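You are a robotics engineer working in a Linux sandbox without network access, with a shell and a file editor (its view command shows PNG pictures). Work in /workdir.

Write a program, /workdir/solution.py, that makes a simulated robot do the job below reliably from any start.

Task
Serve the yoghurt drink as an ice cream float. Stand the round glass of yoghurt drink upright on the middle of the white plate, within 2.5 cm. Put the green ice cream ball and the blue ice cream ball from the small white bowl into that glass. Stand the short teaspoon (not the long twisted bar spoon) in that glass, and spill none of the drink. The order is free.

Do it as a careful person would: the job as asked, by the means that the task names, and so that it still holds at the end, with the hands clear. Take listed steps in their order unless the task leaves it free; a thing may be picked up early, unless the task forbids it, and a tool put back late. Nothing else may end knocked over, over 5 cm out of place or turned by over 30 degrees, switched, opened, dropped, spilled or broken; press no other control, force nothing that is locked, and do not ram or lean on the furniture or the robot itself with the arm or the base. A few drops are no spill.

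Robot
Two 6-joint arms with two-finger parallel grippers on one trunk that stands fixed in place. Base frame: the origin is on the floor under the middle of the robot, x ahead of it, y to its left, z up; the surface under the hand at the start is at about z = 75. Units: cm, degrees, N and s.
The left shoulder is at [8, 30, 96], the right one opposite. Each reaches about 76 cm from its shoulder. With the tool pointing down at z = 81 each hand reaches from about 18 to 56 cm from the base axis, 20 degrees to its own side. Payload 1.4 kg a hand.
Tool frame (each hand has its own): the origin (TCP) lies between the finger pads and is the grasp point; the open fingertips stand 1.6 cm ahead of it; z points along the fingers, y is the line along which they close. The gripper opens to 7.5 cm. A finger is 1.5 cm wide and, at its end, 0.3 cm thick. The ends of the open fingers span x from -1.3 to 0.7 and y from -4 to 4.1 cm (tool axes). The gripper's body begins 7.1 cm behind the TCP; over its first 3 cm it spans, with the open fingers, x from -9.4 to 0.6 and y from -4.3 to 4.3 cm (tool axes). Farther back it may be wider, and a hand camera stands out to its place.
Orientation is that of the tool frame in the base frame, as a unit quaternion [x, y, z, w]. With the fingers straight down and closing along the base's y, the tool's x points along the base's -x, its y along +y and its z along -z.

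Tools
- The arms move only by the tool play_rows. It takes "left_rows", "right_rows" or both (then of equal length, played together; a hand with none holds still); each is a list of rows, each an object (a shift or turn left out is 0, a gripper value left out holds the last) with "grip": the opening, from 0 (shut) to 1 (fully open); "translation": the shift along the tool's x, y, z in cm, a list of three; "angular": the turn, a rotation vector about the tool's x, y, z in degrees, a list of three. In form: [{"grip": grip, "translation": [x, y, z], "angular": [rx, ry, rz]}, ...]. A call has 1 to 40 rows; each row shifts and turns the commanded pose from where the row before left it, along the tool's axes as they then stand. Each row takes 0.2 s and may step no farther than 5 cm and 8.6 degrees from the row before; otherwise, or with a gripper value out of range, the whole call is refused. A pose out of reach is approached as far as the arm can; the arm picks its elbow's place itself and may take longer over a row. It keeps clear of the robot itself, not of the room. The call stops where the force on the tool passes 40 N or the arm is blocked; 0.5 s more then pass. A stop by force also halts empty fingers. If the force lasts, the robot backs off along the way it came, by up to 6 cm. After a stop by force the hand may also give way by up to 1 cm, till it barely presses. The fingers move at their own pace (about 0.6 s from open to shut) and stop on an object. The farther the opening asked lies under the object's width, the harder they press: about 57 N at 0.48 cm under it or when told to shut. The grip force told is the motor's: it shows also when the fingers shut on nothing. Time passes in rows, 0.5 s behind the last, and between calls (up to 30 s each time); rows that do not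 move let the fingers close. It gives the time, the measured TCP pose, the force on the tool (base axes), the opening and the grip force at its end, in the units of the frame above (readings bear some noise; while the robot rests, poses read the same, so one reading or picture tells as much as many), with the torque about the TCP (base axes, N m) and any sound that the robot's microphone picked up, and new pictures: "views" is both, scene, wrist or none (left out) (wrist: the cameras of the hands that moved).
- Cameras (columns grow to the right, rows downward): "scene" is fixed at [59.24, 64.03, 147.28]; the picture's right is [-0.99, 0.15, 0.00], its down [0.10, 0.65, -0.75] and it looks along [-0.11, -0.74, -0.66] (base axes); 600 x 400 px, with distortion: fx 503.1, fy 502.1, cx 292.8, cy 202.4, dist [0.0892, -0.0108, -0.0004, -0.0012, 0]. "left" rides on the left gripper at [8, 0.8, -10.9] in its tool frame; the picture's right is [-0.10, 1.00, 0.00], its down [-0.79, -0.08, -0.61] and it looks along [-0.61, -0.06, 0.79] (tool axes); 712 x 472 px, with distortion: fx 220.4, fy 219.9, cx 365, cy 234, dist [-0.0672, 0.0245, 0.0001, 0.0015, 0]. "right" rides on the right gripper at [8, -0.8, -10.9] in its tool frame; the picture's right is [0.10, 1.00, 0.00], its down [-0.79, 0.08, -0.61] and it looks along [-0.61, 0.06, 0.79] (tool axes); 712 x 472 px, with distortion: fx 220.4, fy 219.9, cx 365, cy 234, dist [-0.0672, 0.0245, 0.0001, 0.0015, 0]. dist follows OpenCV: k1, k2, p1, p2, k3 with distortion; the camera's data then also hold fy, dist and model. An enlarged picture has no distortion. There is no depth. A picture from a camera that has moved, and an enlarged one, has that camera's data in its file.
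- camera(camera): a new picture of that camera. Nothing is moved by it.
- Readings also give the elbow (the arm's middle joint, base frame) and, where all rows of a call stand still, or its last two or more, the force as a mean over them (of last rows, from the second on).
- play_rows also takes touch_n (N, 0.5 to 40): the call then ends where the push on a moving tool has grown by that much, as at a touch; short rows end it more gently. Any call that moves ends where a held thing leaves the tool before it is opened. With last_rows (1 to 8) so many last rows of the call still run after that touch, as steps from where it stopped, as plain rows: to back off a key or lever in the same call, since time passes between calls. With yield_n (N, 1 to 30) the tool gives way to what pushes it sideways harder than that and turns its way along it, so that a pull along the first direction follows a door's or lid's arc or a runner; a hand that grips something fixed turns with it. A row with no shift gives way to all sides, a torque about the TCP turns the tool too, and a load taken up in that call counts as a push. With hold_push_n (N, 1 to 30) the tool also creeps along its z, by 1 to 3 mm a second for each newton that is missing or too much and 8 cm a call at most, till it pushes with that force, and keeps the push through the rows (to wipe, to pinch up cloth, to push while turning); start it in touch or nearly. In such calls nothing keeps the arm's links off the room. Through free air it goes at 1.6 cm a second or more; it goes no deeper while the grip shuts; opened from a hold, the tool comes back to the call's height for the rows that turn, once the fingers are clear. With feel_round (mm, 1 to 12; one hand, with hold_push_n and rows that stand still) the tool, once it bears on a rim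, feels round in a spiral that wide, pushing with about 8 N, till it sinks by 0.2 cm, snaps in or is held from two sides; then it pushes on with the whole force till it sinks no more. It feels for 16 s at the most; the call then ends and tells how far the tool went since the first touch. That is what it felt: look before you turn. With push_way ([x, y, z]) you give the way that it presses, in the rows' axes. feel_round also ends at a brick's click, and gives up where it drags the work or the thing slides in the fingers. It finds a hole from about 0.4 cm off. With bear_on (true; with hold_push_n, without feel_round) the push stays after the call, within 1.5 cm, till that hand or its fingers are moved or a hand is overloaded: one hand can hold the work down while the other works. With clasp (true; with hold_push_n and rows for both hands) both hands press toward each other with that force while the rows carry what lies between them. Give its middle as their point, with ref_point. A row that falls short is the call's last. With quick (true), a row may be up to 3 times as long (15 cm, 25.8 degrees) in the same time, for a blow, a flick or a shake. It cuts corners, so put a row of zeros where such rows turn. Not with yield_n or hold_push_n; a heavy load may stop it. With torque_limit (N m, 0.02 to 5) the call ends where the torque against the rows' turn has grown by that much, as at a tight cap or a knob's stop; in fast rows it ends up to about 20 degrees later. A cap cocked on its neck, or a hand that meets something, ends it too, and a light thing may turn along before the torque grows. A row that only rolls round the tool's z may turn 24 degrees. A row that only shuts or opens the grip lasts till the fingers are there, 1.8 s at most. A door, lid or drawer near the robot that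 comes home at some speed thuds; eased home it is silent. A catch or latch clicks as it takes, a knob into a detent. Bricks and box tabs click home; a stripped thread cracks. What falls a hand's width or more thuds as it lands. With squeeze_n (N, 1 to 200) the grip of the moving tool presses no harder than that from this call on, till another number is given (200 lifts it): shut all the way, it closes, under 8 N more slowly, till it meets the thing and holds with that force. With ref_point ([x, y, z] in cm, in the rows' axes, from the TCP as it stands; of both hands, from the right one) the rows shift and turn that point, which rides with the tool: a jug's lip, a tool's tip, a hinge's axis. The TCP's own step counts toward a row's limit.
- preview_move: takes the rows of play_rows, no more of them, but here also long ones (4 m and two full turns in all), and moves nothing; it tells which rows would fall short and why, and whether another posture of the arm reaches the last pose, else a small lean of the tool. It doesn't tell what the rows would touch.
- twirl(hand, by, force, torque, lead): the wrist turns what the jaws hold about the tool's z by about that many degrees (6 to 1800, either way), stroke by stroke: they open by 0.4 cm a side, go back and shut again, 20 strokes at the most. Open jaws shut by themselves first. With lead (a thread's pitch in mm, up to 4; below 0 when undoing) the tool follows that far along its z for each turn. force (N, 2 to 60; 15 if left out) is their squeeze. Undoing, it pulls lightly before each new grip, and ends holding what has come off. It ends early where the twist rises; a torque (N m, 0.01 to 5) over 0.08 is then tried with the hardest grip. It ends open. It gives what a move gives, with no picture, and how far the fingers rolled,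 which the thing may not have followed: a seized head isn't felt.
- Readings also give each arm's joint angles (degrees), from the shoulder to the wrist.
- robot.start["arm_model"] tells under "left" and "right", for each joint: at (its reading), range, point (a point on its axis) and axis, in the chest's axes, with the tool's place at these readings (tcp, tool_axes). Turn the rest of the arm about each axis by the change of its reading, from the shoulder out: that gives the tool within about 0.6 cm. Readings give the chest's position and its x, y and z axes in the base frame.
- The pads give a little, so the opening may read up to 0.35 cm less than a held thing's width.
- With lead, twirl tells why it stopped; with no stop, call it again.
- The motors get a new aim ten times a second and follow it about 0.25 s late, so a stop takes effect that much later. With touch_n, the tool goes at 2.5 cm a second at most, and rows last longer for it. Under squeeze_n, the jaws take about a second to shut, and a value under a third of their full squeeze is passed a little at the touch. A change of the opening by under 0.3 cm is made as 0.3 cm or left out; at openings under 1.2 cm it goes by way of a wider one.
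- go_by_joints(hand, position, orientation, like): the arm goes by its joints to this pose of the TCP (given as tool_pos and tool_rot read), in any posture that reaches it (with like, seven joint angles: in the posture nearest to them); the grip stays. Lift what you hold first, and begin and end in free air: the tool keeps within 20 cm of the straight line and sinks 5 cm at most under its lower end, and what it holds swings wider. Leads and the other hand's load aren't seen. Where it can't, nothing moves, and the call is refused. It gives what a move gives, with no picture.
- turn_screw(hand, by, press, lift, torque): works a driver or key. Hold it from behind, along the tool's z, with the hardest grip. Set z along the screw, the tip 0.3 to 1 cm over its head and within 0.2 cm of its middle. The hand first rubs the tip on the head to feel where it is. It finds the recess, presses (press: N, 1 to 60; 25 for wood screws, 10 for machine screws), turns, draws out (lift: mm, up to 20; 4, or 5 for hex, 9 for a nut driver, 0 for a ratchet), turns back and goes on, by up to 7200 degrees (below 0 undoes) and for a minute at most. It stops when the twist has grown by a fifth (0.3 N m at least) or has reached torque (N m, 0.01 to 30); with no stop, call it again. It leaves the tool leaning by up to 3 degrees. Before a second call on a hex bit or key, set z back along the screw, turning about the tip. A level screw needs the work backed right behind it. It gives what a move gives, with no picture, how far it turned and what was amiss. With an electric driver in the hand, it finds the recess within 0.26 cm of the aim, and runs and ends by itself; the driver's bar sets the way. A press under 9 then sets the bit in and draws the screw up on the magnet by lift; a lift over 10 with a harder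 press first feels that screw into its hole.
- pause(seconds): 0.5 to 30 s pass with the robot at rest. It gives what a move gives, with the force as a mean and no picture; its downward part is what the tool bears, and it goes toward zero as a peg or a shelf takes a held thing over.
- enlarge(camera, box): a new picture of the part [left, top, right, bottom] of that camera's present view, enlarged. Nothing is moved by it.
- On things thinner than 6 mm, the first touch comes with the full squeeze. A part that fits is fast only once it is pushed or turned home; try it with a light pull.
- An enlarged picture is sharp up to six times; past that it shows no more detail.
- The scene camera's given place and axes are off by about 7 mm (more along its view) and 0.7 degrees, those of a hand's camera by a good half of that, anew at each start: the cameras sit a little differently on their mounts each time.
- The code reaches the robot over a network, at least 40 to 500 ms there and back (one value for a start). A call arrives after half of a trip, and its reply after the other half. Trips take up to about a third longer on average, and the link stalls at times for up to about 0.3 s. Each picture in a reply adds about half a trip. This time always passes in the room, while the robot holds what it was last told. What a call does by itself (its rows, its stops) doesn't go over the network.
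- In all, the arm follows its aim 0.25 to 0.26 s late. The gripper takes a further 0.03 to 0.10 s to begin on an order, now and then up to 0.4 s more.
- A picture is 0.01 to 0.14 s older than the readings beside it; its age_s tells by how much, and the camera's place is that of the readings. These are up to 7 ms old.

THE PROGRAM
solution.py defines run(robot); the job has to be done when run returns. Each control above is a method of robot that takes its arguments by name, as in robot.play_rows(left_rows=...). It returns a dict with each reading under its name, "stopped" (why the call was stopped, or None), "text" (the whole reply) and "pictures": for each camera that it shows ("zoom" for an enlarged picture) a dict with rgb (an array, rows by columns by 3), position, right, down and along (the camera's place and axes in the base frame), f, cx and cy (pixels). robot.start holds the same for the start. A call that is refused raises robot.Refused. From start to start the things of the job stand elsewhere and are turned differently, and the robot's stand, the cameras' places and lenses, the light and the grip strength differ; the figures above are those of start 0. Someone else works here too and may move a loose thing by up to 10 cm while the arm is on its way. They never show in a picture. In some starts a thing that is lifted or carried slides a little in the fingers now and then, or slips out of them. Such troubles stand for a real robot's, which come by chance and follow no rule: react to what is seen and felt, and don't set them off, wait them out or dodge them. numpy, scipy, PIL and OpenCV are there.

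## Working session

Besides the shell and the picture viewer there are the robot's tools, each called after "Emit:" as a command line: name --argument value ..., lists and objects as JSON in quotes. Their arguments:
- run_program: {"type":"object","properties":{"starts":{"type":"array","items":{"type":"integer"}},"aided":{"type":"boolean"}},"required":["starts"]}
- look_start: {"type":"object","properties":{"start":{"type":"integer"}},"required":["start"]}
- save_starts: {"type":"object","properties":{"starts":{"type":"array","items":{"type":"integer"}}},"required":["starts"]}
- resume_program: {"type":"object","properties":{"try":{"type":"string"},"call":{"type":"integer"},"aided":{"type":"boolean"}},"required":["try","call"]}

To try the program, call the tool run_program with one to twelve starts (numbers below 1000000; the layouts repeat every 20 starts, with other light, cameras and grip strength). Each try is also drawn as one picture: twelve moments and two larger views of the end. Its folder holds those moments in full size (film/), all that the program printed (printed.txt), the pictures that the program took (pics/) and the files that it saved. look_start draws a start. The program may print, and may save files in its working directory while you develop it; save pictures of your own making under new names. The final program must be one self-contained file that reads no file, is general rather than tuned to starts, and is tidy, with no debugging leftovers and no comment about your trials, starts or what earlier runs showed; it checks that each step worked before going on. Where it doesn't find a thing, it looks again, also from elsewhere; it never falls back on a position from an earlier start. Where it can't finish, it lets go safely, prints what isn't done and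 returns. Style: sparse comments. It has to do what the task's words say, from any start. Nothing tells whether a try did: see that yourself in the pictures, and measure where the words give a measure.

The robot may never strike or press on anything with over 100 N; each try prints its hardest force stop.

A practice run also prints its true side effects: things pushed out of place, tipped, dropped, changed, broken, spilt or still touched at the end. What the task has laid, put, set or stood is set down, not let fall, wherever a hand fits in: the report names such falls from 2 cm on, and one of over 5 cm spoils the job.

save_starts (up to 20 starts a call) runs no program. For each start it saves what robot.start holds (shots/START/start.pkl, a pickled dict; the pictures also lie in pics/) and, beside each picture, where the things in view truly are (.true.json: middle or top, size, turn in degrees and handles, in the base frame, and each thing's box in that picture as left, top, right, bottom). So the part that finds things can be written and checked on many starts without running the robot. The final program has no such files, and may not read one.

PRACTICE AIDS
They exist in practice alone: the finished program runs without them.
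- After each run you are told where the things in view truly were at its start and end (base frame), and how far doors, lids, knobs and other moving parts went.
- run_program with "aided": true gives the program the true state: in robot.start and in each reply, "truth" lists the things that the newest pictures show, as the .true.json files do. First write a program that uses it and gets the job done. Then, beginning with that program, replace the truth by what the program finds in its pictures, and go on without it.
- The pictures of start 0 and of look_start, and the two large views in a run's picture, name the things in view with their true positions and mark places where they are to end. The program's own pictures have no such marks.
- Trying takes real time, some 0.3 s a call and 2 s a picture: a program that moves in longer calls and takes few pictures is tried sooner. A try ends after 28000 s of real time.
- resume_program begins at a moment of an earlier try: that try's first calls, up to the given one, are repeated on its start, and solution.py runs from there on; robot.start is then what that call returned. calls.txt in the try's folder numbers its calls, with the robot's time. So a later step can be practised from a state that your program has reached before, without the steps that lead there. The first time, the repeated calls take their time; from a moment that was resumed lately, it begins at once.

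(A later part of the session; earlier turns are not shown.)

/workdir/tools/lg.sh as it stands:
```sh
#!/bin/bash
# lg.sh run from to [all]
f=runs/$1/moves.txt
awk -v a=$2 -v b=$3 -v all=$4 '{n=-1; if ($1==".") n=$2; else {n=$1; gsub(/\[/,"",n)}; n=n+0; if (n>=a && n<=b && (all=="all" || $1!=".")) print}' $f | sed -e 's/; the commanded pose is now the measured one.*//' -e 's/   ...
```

```bash
cd /workdir && cp src/*.py bak/v10/ && W=200 tools/lg.sh 052_start151 0 75 all | head -110
```

```text
 . 1 r n=10 p=[ 23.93 -51.07 102.49] lag=[ 0.16 0.1 -0.12] [0.3 0.2 0.3] F=[0.4, 0.3, -0.5] w=7.49 0.1 
 . 2 l n=10 p=[ 23.76 51.06 102.79] lag=[-0.03 -0.11 0.18] [ 0.3 -0.1 -0.3] F=[-1.2, -2.1, -0.6] w=7.49 0.1 
[3 6s] survey plate 1.11 [34. -9.6] d=[-0. 0.4]
[3 6s] survey bowl 0.87 [ 34. -28.4] d=[-0. 0.6]
[3 6s] survey glass 1.22 [ 69.6 -11. ] d=[-0.6 -0.1]
[3 6s] survey plate 1.13 [34. -9.6] d=[-0. 0.4]
[3 6s] survey bowl 0.9 [ 34. -28.4] d=[-0. 0.6]
[3 6s] survey glass 1.21 [ 69.6 -11. ] d=[-0.6 -0.1]
 . 4 r n=17 p=[ 28.6 -13.7 102.67] lag=[0.26 0.02 0.06] [ 0.2 -0.1 -0.5] F=[0.4, 0.7, -0.4] w=7.49 0.1 
 . 5 r n=5 p=[ 31.35 -11.65 92.01] lag=[0.21 0.03 0.38] [ 0.4 -0.6 -0.1] F=[3.4, 2.4, 2.0] w=7.49 0.1 
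[6 13s] fit plate [33.65 -8.72 75.31] tilt [-3.9 3.8] score 0.76 d=[-0.35 1.28 0.31] tcp [ 31.34 -11.66 91.91]
 . 7 r n=11 p=[ 60.54 -12.66 93.45] lag=[-0.2 0.13 0.3 ] [-0.2 -0.2 0.3] F=[4.8, 2.1, 2.1] w=7.49 0.0 
[8 17s] fit glass [ 69.81 -10.45 76.59] tilt [-3. 6.] score 0.7 d=[-0.39 0.45 1.59] tcp [ 60.64 -12.72 93.5 ]
 . 9 r n=5 p=[ 65.45 -11.83 89.4 ] lag=[0.05 0.2 0.64] [ 0.2 -0.8 -0.2] F=[-10.0, -2.7, -0.8] w=7.49 0.0 
[10 19s] fit glass [ 69.77 -10.41 76.89] tilt [-2.8 5.4] score 0.67 d=[-0.43 0.49 1.89] tcp [ 65.4 -11.86 89.36]
 . 11 r n=3 p=[ 67.74 -11.16 87.1 ] lag=[0.15 0.12 0.72] [ 0.3 -1.2 -0.2] F=[-14.5, -3.9, -0.3] w=7.49 0.0 
[12 21s] fit glass [ 69.9 -10.37 76.93] tilt [-3. 5.] score 0.69 d=[-0.3 0.53 1.93] tcp [ 67.73 -11.18 87.03]
 . 13 r n=6 p=[ 69.83 -10.31 85.21] lag=[0.08 0.18 0.88] [ 0.5 -1.1 0.2] F=[-14.3, -3.7, -0.4] w=7.49 0.0 
[14 24s] fit glass [ 70.33 -10.12 76.94] tilt [-3.1 5.2] score 0.69 d=[0.13 0.78 1.94] tcp [ 69.8 -10.35 85.17]
 . 15 r n=1 p=[ 70.73 -10.03 85.8 ] lag=[0.48 0.27 1.62] [ 1.1 -2.3 0.1] F=[-17.2, -5.0, 0.1] w=7.49 0.1 
 . 16 r n=6 p=[ 70.34 -10.11 84.58] lag=[0.09 0.19 0.4 ] [ 0.5 -0.3 0.2] F=[10.8, 4.2, 2.3] w=7.41 31.5 
 . 17 r n=3 p=[ 70.26 -10.11 84.76] lag=[0.01 0.19 0.58] [ 0.3 -0.3 0.3] F=[-12.6, -5.1, -0.4] w=7.49 0.1 
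[17 28s] trouble the glass was missed
 . 18 r n=4 p=[ 68.82 -10.56 84.94] lag=[-1.43 -0.26 -2.48] [-0.9 4.1 0.4] F=[4.9, 1.4, -1.3] w=7.49 0.1 stopped in row 4 (right hand): the force on the tool passed its limit at 40 N (the readings are
 . 20 r n=6 p=[ 61.22 -12.84 95.16] lag=[0.17 0.15 1.12] [ 0.4 -1.3 0.2] F=[10.7, 3.4, 1.0] w=7.49 0.1 ['stops so far: 1, the hardest at 40 N']
[21 34s] fit glass [ 70.66 -11.42 76.97] tilt [ 1.6 -0.5] score 0.1 d=[ 0.46 -0.42 1.97] tcp [ 61.17 -12.9 94.98]
[21 34s] fit glass [63.11 -3.28 76.78] tilt [ 0.4 -0.4] score 0.26 d=[-7.09 7.72 1.78] tcp [ 61.17 -12.9 94.98]
 . 22 r n=5 p=[ 62.33 -12.6 94.37] lag=[0.62 0.18 3.02] [ 1.5 -4.4 0.1] F=[-13.4, -4.9, -3.9] w=7.49 0.0 ['stops so far: 1, the hardest at 40 N']
 . 23 r n=4 p=[ 62.46 -12.64 95.78] lag=[ 0.13 -0.04 1.41] [ 0.6 -2. -0.1] F=[14.1, 4.3, 3.0] w=7.49 0.1 ['stops so far: 1, the hardest at 40 N']
[23 39s] trouble the right hand met something
 . 24 r n=4 p=[ 61.45 -12.92 95.75] lag=[0.4 0.07 1.71] [ 0.6 -2.4 0.1] F=[10.0, 3.2, 0.5] w=7.49 0.0 ['stops so far: 1, the hardest at 40 N']
[25 41s] fit glass [ 69.02 -10.62 76.5 ] tilt [-2.9 3.3] score 0.68 d=[-1.18 0.38 1.5 ] tcp [ 61.36 -12.94 95.58]
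 . 26 r n=6 p=[ 63.89 -12.22 89.3 ] lag=[0.29 0.02 2.64] [ 0.8 -2.9 0.1] F=[-6.3, -1.9, 0.4] w=7.49 0.0 ['stops so far: 1, the hardest at 40 N']
 . 27 r n=3 p=[ 64.22 -12.17 90.51] lag=[0.33 0.05 1.21] [ 0.5 -1.6 -0.1] F=[6.9, 2.7, -0.8] w=7.49 0.1 ['stops so far: 1, the hardest at 40 N']
[27 45s] trouble the right hand met something
 . 28 r n=3 p=[ 60.58 -13.25 95.71] lag=[ 0.09 -0.01 1.06] [ 0.6 -2. 0. ] F=[-7.5, -1.5, -2.2] w=7.49 0.0 ['stops so far: 1, the hardest at 40 N']
[29 46s] fit glass [ 69.65 -10.6 76.87] tilt [-3.5 5.6] score 0.72 d=[-0.55 0.4 1.87] tcp [ 60.56 -13.21 95.76]
 . 30 r n=6 p=[ 65.19 -11.94 91.14] lag=[0.25 0.07 2.85] [ 1. -2.9 0.1] F=[-4.6, -1.3, 1.0] w=7.49 0.0 ['stops so far: 1, the hardest at 40 N']
 . 31 r n=3 p=[ 65.45 -11.81 92.42] lag=[0.26 0.13 1.28] [ 0.4 -1.9 -0.1] F=[8.7, 2.6, -1.1] w=7.49 0.1 ['stops so far: 1, the hardest at 40 N']
[31 50s] trouble the right hand met something
 . 32 r n=2 p=[ 60.84 -13.24 95.94] lag=[0.12 0.08 1.43] [ 0.6 -2. 0.1] F=[9.1, 2.8, -0.9] w=7.49 0.0 ['stops so far: 1, the hardest at 40 N']
[33 51s] fit glass [ 69.61 -10.57 77.07] tilt [-3.1 5.5] score 0.71 d=[-0.59 0.43 2.07] tcp [ 60.81 -13.25 95.86]
 . 34 r n=6 p=[ 64.87 -12.08 90.45] lag=[0.21 0.04 2.64] [ 0.8 -2.9 0.2] F=[-7.3, -2.3, 0.3] w=7.49 0.0 ['stops so far: 1, the hardest at 40 N']
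 . 35 r n=3 p=[ 65.18 -11.94 91.68] lag=[0.31 0.14 1.23] [ 0.4 -1.9 0.1] F=[6.8, 2.6, -0.1] w=7.49 0.1 ['stops so far: 1, the hardest at 40 N']
[35 55s] trouble the right hand met something
 . 36 r n=3 p=[ 61.18 -13.15 96.35] lag=[0.5 0.14 1.64] [ 0.7 -2.8 0.3] F=[9.0, 3.4, 0.2] w=7.49 0.0 ['stops so far: 1, the hardest at 40 N']
[37 56s] fit glass [ 69.71 -10.61 77.34] tilt [-3.1 4.6] score 0.68 d=[-0.49 0.39 2.34] tcp [ 61.14 -13.19 96.3 ]
 . 38 r n=6 p=[ 64.65 -12.13 90.55] lag=[0.27 0.1 2.67] [ 0.7 -2.8 0.3] F=[-7.5, -2.2, -0.3] w=7.49 0.0 ['stops so far: 1, the hardest at 40 N']
 . 39 r n=3 p=[ 64.88 -12. 91.75] lag=[0.23 0.13 1.2 ] [ 0.3 -1.5 0.1] F=[5.0, 1.3, -1.4] w=7.49 0.1 ['stops so far: 1, the hardest at 40 N']
[39 60s] trouble the right hand met something
 . 40 r n=3 p=[ 61.11 -13.2 96.53] lag=[0.33 0.13 1.55] [ 0.9 -2.6 0.2] F=[-1.6, -0.1, -1.3] w=7.49 0.1 ['stops so far: 1, the hardest at 40 N']
[41 61s] fit glass [ 69.75 -10.66 77.29] tilt [-3.3 4.4] score 0.69 d=[-0.45 0.34 2.29] tcp [ 61.05 -13.23 96.47]
 . 42 r n=6 p=[ 64.9 -12.1 90.65] lag=[0.31 0.16 2.73] [ 1. -2.9 0.1] F=[-12.1, -3.8, -0.6] w=7.49 0.0 ['stops so far: 1, the hardest at 40 N']
 . 43 r n=3 p=[ 65.18 -11.95 91.95] lag=[0.28 0.15 1.3 ] [ 0.3 -1.8 0.1] F=[4.6, 0.8, -0.6] w=7.49 0.1 ['stops so far: 1, the hardest at 40 N']
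[43 65s] trouble the right hand met something
 . 44 r n=14 p=[ 31.3 -27.49 90.07] lag=[0.76 0.31 0.4 ] [ 0.9 -3.3 0.5] F=[5.7, 0.6, -0.5] w=7.49 0.1 ['stops so far: 1, the hardest at 40 N']
[45 68s] fit bowl [ 34.19 -28.39 75.85] tilt [1. 2.4] score 0.6 d=[0.19 0.61 0.85] tcp [ 31.2 -27.53 90.05]
[45 68s] fit green [ 33.39 -30.36 77.57] tilt [0. 0.] score 0.84 0.69 d=[0.39 0.64 0.87] tcp [ 31.2 -27.53 90.05]
[45 68s] fit blue [ 35.45 -26.46 77.57] tilt [0. 0.] score 0.88 0.8 d=[0.45 0.54 0.87] tcp [ 31.2 -27.53 90.05]
[45 68s] ball grasp right 0.22 z [ 0. 0. -1.] x [-0.35 -0.94 0. ] tilt 0.0
 . 46 r n=13 p=[ 33.82 -30.34 88.99] lag=[0.47 0.11 0.51] [ 1. -3.1 -0.7] F=[-4.1, -0.6, -0.3] w=3.59 0.0 ['stops so far: 1, the hardest at 40 N']
[47 74s] fit bowl [ 34.44 -28.43 75.5 ] tilt [1.1 1.6] score 0.63 d=[0.44 0.57 0.5 ] tcp [ 33.88 -30.3 89.01]
[47 74s] fit green [ 33.55 -30.27 77.19] tilt [0. 0.] score 0.85 0.66 d=[0.55 0.73 0.49] tcp [ 33.88 -30.3 89.01]
[47 74s] fit blue [ 35.66 -26.36 77.2 ] tilt [0. 0.] score 0.82 0.71 d=[0.66 0.64 0.5 ] tcp [ 33.88 -30.3 89.01]
 . 48 r n=7 p=[ 34.25 -30.24 81.73] lag=[1.23 0.27 0.96] [ 1.1 -3.6 -0.1] F=[0.6, 0.0, 2.2] w=3.59 0.1 ['stops so far: 1, the hardest at 40 N']
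[49 76s] fit bowl [ 34.15 -28.65 75.28] tilt [-1.2 2.8] score 0.53 d=[0.15 0.35 0.28] tcp [ 34.32 -30.17 81.69]
[49 76s] fit green [ 33.14 -30.62 76.96] tilt [0. 0.] score 0.8 0.66 d=[0.14 0.38 0.26] tcp [ 34.32 -30.17 81.69]
[49 76s] fit blue [ 35.23 -26.85 76.97] tilt [0. 0.] score 0.66 0.63 d=[0.23 0.15 0.27] tcp [ 34.32 -30.17 81.69]
 . 50 r n=6 p=[ 33.15 -30.59 79.34] lag=[1.29 0.39 0.83] [ 1.1 -3.6 0.1] F=[-0.4, 1.3, 1.8] w=3.59 0.0 ['stops so far: 1, the hardest at 40 N']
 . 51 r n=2 p=[ 33.15 -30.63 78.97] lag=[1.33 0.42 0.76] [ 1.1 -3.6 0.1] F=[0.0, 1.2, 2.4] w=3.59 0.0 ['stops so far: 1, the hardest at 40 N']
 . 52 r n=2 p=[ 33.16 -30.65 78.71] lag=[1.38 0.45 0.8 ] [ 1.1 -3.6 0.1] F=[0.6, 1.3, 2.6] w=3.59 0.0 ['stops so far: 1, the hardest at 40 N']
[52 81s] at ball [0.07 0.06 0.85]
 . 53 r n=2 p=[ 33.15 -30.64 78.69] lag=[1.37 0.46 0.78] [ 1.1 -3.6 0.1] F=[-0.3, 0.5, 1.9] w=2.89 0.0 ['stops so far: 1, the hardest at 40 N']
 . 54 r n=1 p=[ 33.13 -30.65 78.46] lag=[1.35 0.45 0.8 ] [ 1.1 -3.6 0.1] F=[-0.4, 0.2, 1.7] w=2.89 0.0 ['stops so far: 1, the hardest at 40 N']
 . 55 r n=1 p=[ 33.13 -30.64 78.2 ] lag=[1.33 0.45 0.79] [ 1.1 -3.6 0.1] F=[-0.2, 0.0, 2.1] w=2.89 0.1 ['stops so far: 1, the hardest at 40 N']
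 . 56 r n=1 p=[ 33.19 -30.64 77.91] lag=[1.38 0.45 0.75] [ 1.1 -3.6 0.1] F=[0.2, 0.1, 1.6] w=2.89 0.1 ['stops so far: 1, the hardest at 40 N']
[56 85s] at ball [0.1 0.07 0.05]
 . 57 r n=1 p=[ 33.21 -30.64 77.91] lag=[1.4 0.45 0.75] [ 1.1 -3.7 0.2] F=[0.7, 1.0, 1.9] w=2.61 0.0 ['stops so far: 1, the hardest at 40 N']
 . 58 r n=3 p=[ 33.24 -30.64 77.91] lag=[1.43 0.45 0.75] [ 1. -3.8 0.2] F=[0.7, 0.2, 1.2] w=2.22 1.2 ['stops so far: 1, the hardest at 40 N']
 . 59 r n=11 p=[ 32.11 -30.85 87.3 ] lag=[0.3 0.24 0.05] [ 1. -2.4 0.2] F=[0.8, 0.5, -2.4] w=2.22 0.9 ['stops so far: 1, the hardest at 40 N']
[59 90s] trouble a place is out of reach
[59 90s] trouble a place is out of reach
[59 90s] trouble a place is out of reach
 . 60 r n=1 p=[ 33.82 -30.57 87.38] lag=[0.6 0.07 0.46] [ 0.6 -2.7 0.1] F=[4.1, 1.3, 0.2] w=2.22 0.9 ['stops so far: 1, the hardest at 40 N']
 . 61 r n=10 p=[ 33.92 -30.48 79.74] lag=[1.28 0.23 0.79] [ 0.7 -3.7 0.1] F=[-0.7, -0.1, 1.8] w=2.22 0.6 ['stops so far: 1, the hardest at 40 N']
 . 62 r n=2 p=[ 33.57 -30.52 79.31] lag=[1.33 0.28 0.76] [ 0.7 -3.6 0.1] F=[1.3, -1.2, 2.6] w=2.22 0.8 ['stops so far: 1, the hardest at 40 N']
 . 63 r n=2 p=[ 33.38 -30.63 78.93] lag=[1.33 0.24 0.78] [ 0.7 -3.7 -0. ] F=[1.0, 0.4, 2.5] w=2.22 0.7 ['stops so far: 1, the hardest at 40 N']
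 . 64 r n=2 p=[ 33.3 -30.6 78.51] lag=[1.34 0.28 0.76] [ 0.7 -3.7 0.1] F=[0.1, 0.1, 2.1] w=2.22 0.4 ['stops so far: 1, the hardest at 40 N']
 . 65 r n=2 p=[ 33.39 -30.64 78.17] lag=[1.46 0.26 0.82] [ 0.7 -3.7 -0. ] F=[0.3, 0.5, 1.5] w=2.22 1.0 ['stops so far: 1, the hardest at 40 N']
 . 66 r n=2 p=[ 33.29 -30.66 77.8 ] lag=[1.45 0.24 0.85] [ 0.6 -3.8 -0. ] F=[-0.5, 1.1, 3.0] w=2.22 1.2 ['stops so far: 1, the hardest at 40 N']
 . 67 r n=2 p=[ 33.29 -30.61 77.41] lag=[1.48 0.28 0.86] [ 0.6 -3.8 -0. ] F=[-0.3, 0.4, 3.6] w=2.22 0.4 ['stops so far: 1, the hardest at 40 N']
 . 68 r n=2 p=[ 33.27 -30.62 77.33] lag=[1.49 0.29 1.18] [ 0.6 -3.8 -0. ] F=[-1.4, -0.5, 8.5] w=2.22 0.7 ['stops so far: 1, the hardest at 40 N']
 . 69 r n=2 p=[ 33.94 -30.55 77.61] lag=[0.67 0.07 0.28] [ 0.4 -1.7 -0.1] F=[4.9, 1.6, -2.8] w=2.22 1.3 ['stops so far: 1, the hardest at 40 N']
 . 70 r n=4 p=[ 34.11 -30.51 77.65] lag=[0.84 0.11 0.32] [ 0.3 -2. -0. ] F=[0.4, -0.4, -0.3] w=3.39 0.1 ['stops so far: 1, the hardest at 40 N']
 . 71 r n=11 p=[ 33.65 -30.6 87.73] lag=[0.38 0.02 0.05] [ 0.3 -2. -0. ] F=[0.0, 0.0, -3.7] w=3.43 0.0 ['stops so far: 1, the hardest at 40 N']
 . 72 r n=12 p=[ 52.86 -15.92 102.99] lag=[-0.19 -0.19 1.99] [ 1.1 -3.3 0.1] F=[-7.3, -2.5, -3.9] w=7.45 0.1 ['stops so far: 1, the hardest at 40 N']
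[73 109s] fit glass [ 70.07 -10.63 75.97] tilt [-3.1 5.2] score 0.71 d=[-0.13 0.37 0.97] tcp [ 52.88 -15.94 102.97]
[73 109s] afloat [0.0, 0.0] ['green']
[73 109s] fit plate [ 72.96 -13.38 75.51] tilt [0.6 1. ] score 0.26 d=[38.96 -3.38 0.51] tcp [ 52.88 -15.94 102.97]
[73 109s] fit plate [ 74.71 -13.13 75.34] tilt [ 0.1 -0.2] score 0.18 d=[40.71 -3.13 0.34] tcp [ 52.88 -15.94 102.97]
 . 74 r n=1 p=[ 53.22 -15.83 103.06] lag=[-0.14 -0.15 2.06] [ 1.1 -3.3 0.1] F=[-4.9, -2.5, -2.3] w=7.45 0.1 ['stops so far: 1, the hardest at 40 N']
[75 111s] fit glass [ 70.21 -10.51 76.02] tilt [-2.9 4.9] score 0.74 d=[0.01 0.49 1.02] tcp [ 53.19 -15.84 103.02]
[75 111s] afloat [0.0, 0.0] ['green']
[75 111s] fit plate [74.04 -9.77 75.62] tilt [-0.2 0.8] score 0.26 d=[40.04 0.23 0.62] tcp [ 53.19 -15.84 103.02]
[75 111s] fit plate [ 74.37 -13.27 75.46] tilt [0.1 0.2] score 0.22 d=[40.37 -3.27 0.46] tcp [ 53.19 -15.84 103.02]
```

```bash
cd /workdir && wc -l src/*.py && cat src/arm.py
```

```text
   234 src/arm.py
    45 src/arm0.py
    96 src/arm1.py
   112 src/base.py
    81 src/dev.py
    19 src/e1.py
    29 src/e10.py
    17 src/e11.py
    66 src/e12.py
    28 src/e2.py
    31 src/e3.py
    40 src/e4.py
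    71 src/e5.py
    52 src/e6.py
    41 src/e7.py
    38 src/e8.py
    24 src/e9.py
   185 src/find.py
    59 src/fit.py
   835 src/job.py
    88 src/room.py
   179 src/see.py
  2370 total


FOLDED = np.array([0, 5, 88, 80, 90, 0.0])
OPEN, BALL_OPENING, BALL_CAGE = 7.5, 3.6, 2.9
WIDTHS = {'glass': (5.5, 7.35), 'green': (1.2, 2.9), 'blue': (1.2, 2.9), 'spoon': (0.09, 3.05)}
TITLES = {'glass': 'the glass', 'green': 'the green ball', 'blue': 'the blue ball', 'spoon': 'the teaspoon', 'plate': 'the plate', 'bowl': 'the bowl'}


class Trouble(Exception):
    """An attempt did not work out; the step may be tried again."""


class Halted(Trouble):
    """A move ended short of its aim."""


class Missing(Trouble):
    """A thing shows nowhere."""


def heading(v):
    return np.degrees(np.arctan2(v[1], v[0]))


def flat(v):
    return np.array([v[0], v[1], 0.0])


def eased(count):
    s = np.arange(1, count + 1) / count
    return 0.5 * s + 0.25 * (1 - np.cos(np.pi * s))


class Arm:
    """aim is the commanded pose; p and R are the pose as read, which trails it. lens is the camera in the tool frame."""

    def __init__(self, robot, side):
        start = robot.start
        self.robot, self.side = robot, side
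        self.kin = Kinematics(start['arm_model'][side], start['chest position'], start['chest axes'])
        self.base, self.parked, self.held, self.took = self.kin.point[0], False, None, None
        self.read(start)
        self.aim, self.aim_R = self.p, self.R
        self.lens = View(start['pictures'][side])
        self.lens.p, self.lens.R = self.R.T @ (self.lens.p - self.p), self.R.T @ self.lens.R
        self.mount = {'p': self.lens.p, 'R': self.lens.R, 'error': np.zeros(4), 'score': 0.0}
        self.calibrate(start['pictures'][side])

    def read(self, reply):
        self.p = np.array(reply[self.side + '_tool_pos'], float)
        self.R = Rot.from_quat(reply[self.side + '_tool_rot']).as_matrix()
        self.q = np.array(reply[self.side + '_joint angles'], float)[self.kin.live]
        self.width, self.force = reply[self.side + '_gripper_width'], reply[self.side + '_finger_force']
        self.push = reply[self.side + '_wrist_force'][2]

    def calibrate(self, pic):
        error, score = Look(pic, dict(self.mount, error=np.zeros(4)), self.width).mount_error()
        if score > max(self.mount['score'], 0.4):
            self.mount.update(error=error, score=score)

    def look(self):
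        pic = self.robot.camera(camera=self.side)['pictures'][self.side]
        if self.width > OPEN - 0.1 and self.mount['score'] < 0.85:
            self.calibrate(pic)
        return Look(pic, self.mount, self.width)

    def close_up(self, look, pts):
        """The part of the last look that shows pts, enlarged."""
        px, size = look.project(pts), np.array(look.rgb.shape[1::-1])
        half = np.minimum((np.ptp(px, axis=0) / size).max().clip(0.17) * size / 2, size / 2 - 1)
        middle = ((px.min(0) + px.max(0)) / 2).clip(half, size - 1 - half)
        reply = self.robot.enlarge(camera=self.side, box=np.r_[middle - half, middle + half].astype(int).tolist())
        return Look(reply['pictures']['zoom'], self.mount, self.width).tilted(logrot(look.tool @ self.R.T)[:2])

    def send(self, poses, grip=None, **options):
        rows, p, R = [], self.aim, self.aim_R
        for p1, R1 in poses:
            rows.append({'translation': (R.T @ (p1 - p)).tolist(), 'angular': np.degrees(logrot(R.T @ R1)).tolist()})
            p, R = p1, R1
        if grip is not None:
            rows[0]['grip'] = min(grip / OPEN, 1.0)
        try:
            reply = self.robot.play_rows(**{self.side + '_rows': rows}, **options)
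        except self.robot.Refused as refusal:
            raise Trouble(f'the {self.side} arm was refused a move: {refusal}')
        self.read(reply)
        log_move(self, reply, p, R, len(rows))  #D
        self.aim, self.aim_R, self.parked = p, R, False
        if reply['stopped']:
            self.settle(reply['stopped'])
        if 'out of reach' in reply['text'] and self.held != 'glass':
            if np.linalg.norm(p - self.p) > 2.5 or np.linalg.norm(logrot(R.T @ self.R)) > 0.15:
                self.settle('it fell short')
            self.aim, self.aim_R = self.p, self.R

    def settle(self, why):
        """After a stop the robot aims at the pose that it has."""
        self.read(self.robot.pause(seconds=1.0))
        self.aim, self.aim_R = self.p, self.R
        raise Halted(f'the {self.side} arm halted: {why}')

    def play(self, poses, grip=None, **options):
        for i in range(0, len(poses), 40):
            self.send(poses[i:i + 40], grip, **options)
            if self.held and not self.holds(self.held):
                self.held = None
                raise Trouble(f'the {self.side} hand lost its load')
            lag = self.p - self.aim
            if self.held != 'glass' and max(lag[2], np.hypot(*lag[:2])) > 2.4:
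                self.relax()
                raise Halted(f'the {self.side} hand met something')

    def line(self, by, R, step, turn):
        w = np.zeros(3) if R is None else logrot(self.aim_R.T @ R)
        count = max(1, int(np.ceil(max(np.linalg.norm(by) / step, np.degrees(np.linalg.norm(w)) / turn))))
        return [(self.aim + np.asarray(by) * s, self.aim_R @ rotvec(w * s)) for s in eased(count)]

    def shift(self, by, R=None, step=1.5, turn=4.0, grip=None):
        self.play(self.line(by, R, step, turn), grip)

    def relax(self):
        """Takes the command back to where the hand is, so that it no longer presses."""
        self.send(self.line(self.p - self.aim, self.R, 1.0, 3.0))

    def grip(self, width, wait=0, **options):
        self.play([(self.aim, self.aim_R)] * (1 + wait), grip=width, **options)

    def holds(self, name):
        """A ball is held so lightly that the fingers may not feel it; then the camera tells."""
        return WIDTHS[name][0] < self.width < WIDTHS[name][1] and (self.force > 0.35 or name in BALLS and self.look().in_hand(name))

    def seize(self, name, squeeze):
        """A halt while the fingers close tells nothing; their readings afterwards do."""
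        before, self.held = self.width, None
        with contextlib.suppress(Halted):
            self.grip(0, wait=5, squeeze_n=squeeze)
        if not self.holds(name):
            self.grip(before, wait=2)
            raise Trouble(f'{TITLES[name]} was missed')
        self.held, self.took = name, (self.p, self.R)

    def pinch(self, name):
        """Closes on a ball in short steps, since the fingers dent it at the end of a longer one."""
        for gap, widest in ((0.15, 2.28), (0.1, 2.28), (0.1, 2.4)):
            with contextlib.suppress(Halted):
                self.grip(2 * BALL_R + gap, squeeze_n=200)
                self.grip(2 * BALL_R - 0.07, wait=2, squeeze_n=1)
            if self.force > 0.55 and WIDTHS[name][0] < self.width < widest:
                self.held, self.took = name, (self.p, self.R)
                return
            self.grip(BALL_CAGE, squeeze_n=200)
        raise Trouble(f'{TITLES[name]} was missed')

    def release(self, by):
        self.held = None
        self.grip(self.width + by, wait=3)

    def rise(self, height=13.0):
        """Goes straight up or, where the joints do not allow that, up by the shoulder."""
        by = (TABLE + height - self.p[2]) * UP
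        if by[2] < 1:
            return
        q = self.joints()
        if self.kin.inverse(self.aim + by, self.aim_R, q, margin=1.0)[1] < 0.5:
            return self.shift(by, step=1.0)
        raised = [q - np.array([0, angle, 0, 0, 0, 0]) for angle in range(2, 40, 2)]
        self.play(self.path(q, min(raised, key=lambda r: abs(self.kin.forward(r)[0][2] - TABLE - height)), 0, 1.2))

    def reach(self, p, step=1.5, within=0.15):
        """Goes straight till the reading is at p, without winding the command far past it."""
        self.shift(p - self.p, step=step)
        for _ in range(3):
            if np.linalg.norm(p - self.p) < within or np.linalg.norm(self.aim + p - 2 * self.p) > 1.7:
                break
            self.shift(p - self.p, step=step)

    def lower(self, xy, lowest, step=0.4, gently=False):
        """Goes down over xy till the hand bears on something (True) or is at lowest."""
        light, firm = (-0.3, 0.9) if self.held == 'glass' or gently else (0.6, 1.4)
        stalls, moving = 0, False
        for _ in range(int((self.p[2] - lowest) / step) + 14):
            if self.p[2] < lowest:
                break
            before = self.p[2]
            self.shift(np.r_[np.clip(0.6 * (xy[:2] - self.p[:2]), -0.4, 0.4) * (stalls == 0), -step], step=0.3)
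            followed, lag = before - self.p[2] > 0.4 * step, self.p[2] - self.aim[2]
            moving, stalls = moving or followed, 0 if followed else stalls + 1
            if lag > firm or self.push > 9 or (lag > light and stalls >= (4 if not moving else 1 if gently else 2)):
                return True
        return False

    def solve(self, p, R):
        """Joint angles for a pose, or None."""
        turn = heading(p - 20 * R[:, 2] - self.base) * self.kin.axis[0, 2]
        seeds = [np.array([turn, 30, 90, 20, 90, roll]) for roll in (-80, 0, 80)]
        seed = max(seeds, key=lambda q: np.trace(self.kin.forward(q)[1].T @ R))
        q, miss = self.kin.inverse(p, R, seed, margin=4.0)
        return q if miss < 0.1 else None

    def joints(self):
        return self.kin.inverse(self.aim, self.aim_R, self.q, margin=0.0)[0]

    def path(self, q0, q1, arch, step):
        def poses(shares):
            return [self.kin.forward(q0 + (q1 - q0) * s - np.array([0, arch, 0, 0, 0, 0]) * np.sin(np.pi * s) ** 0.7)[:2] for s in shares]
        fine = poses(np.linspace(0, 1, 25).clip(0, 0.9999))
        size = max(max(np.linalg.norm(a[0] - b[0]) / step, np.degrees(np.linalg.norm(logrot(a[1].T @ b[1]))) / 5.2) for a, b in zip(fine, fine[1:]))
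        return poses(eased(int(24 * size) + 1).clip(0, 1 - 1e-9))

    def swing(self, q, body, step=3.0, **options):
        """Goes by the joints, arching the way till body (tool-frame points) stays above the things on the counter."""
        if self.parked:
            self.fold(q[0])
        for arch in (0, 5, 10, 15, 20):
            poses = self.path(self.joints(), q, arch, step)
            heights = [(p + body @ R.T)[:, 2].min() for p, R in poses]
            if min(heights) >= min(TABLE + 12, heights[0] - 0.3, heights[-1] - 0.3):
                break
        self.play(poses, **options)

    def fold(self, turn=None):
        q = self.joints()
        folded = np.r_[q[0], FOLDED[1:]]
        if np.abs(q - folded).max() > 12:
            self.parked = False
            self.swing(folded, hand_points(self.width))
        if turn is not None and abs(turn - q[0]) > 2:
            self.play(self.path(self.joints(), np.r_[turn, FOLDED[1:]], 0, 3.0))
        self.parked = False

    def park(self):
        if not self.parked:
            self.fold(-50)
            self.parked = True
```

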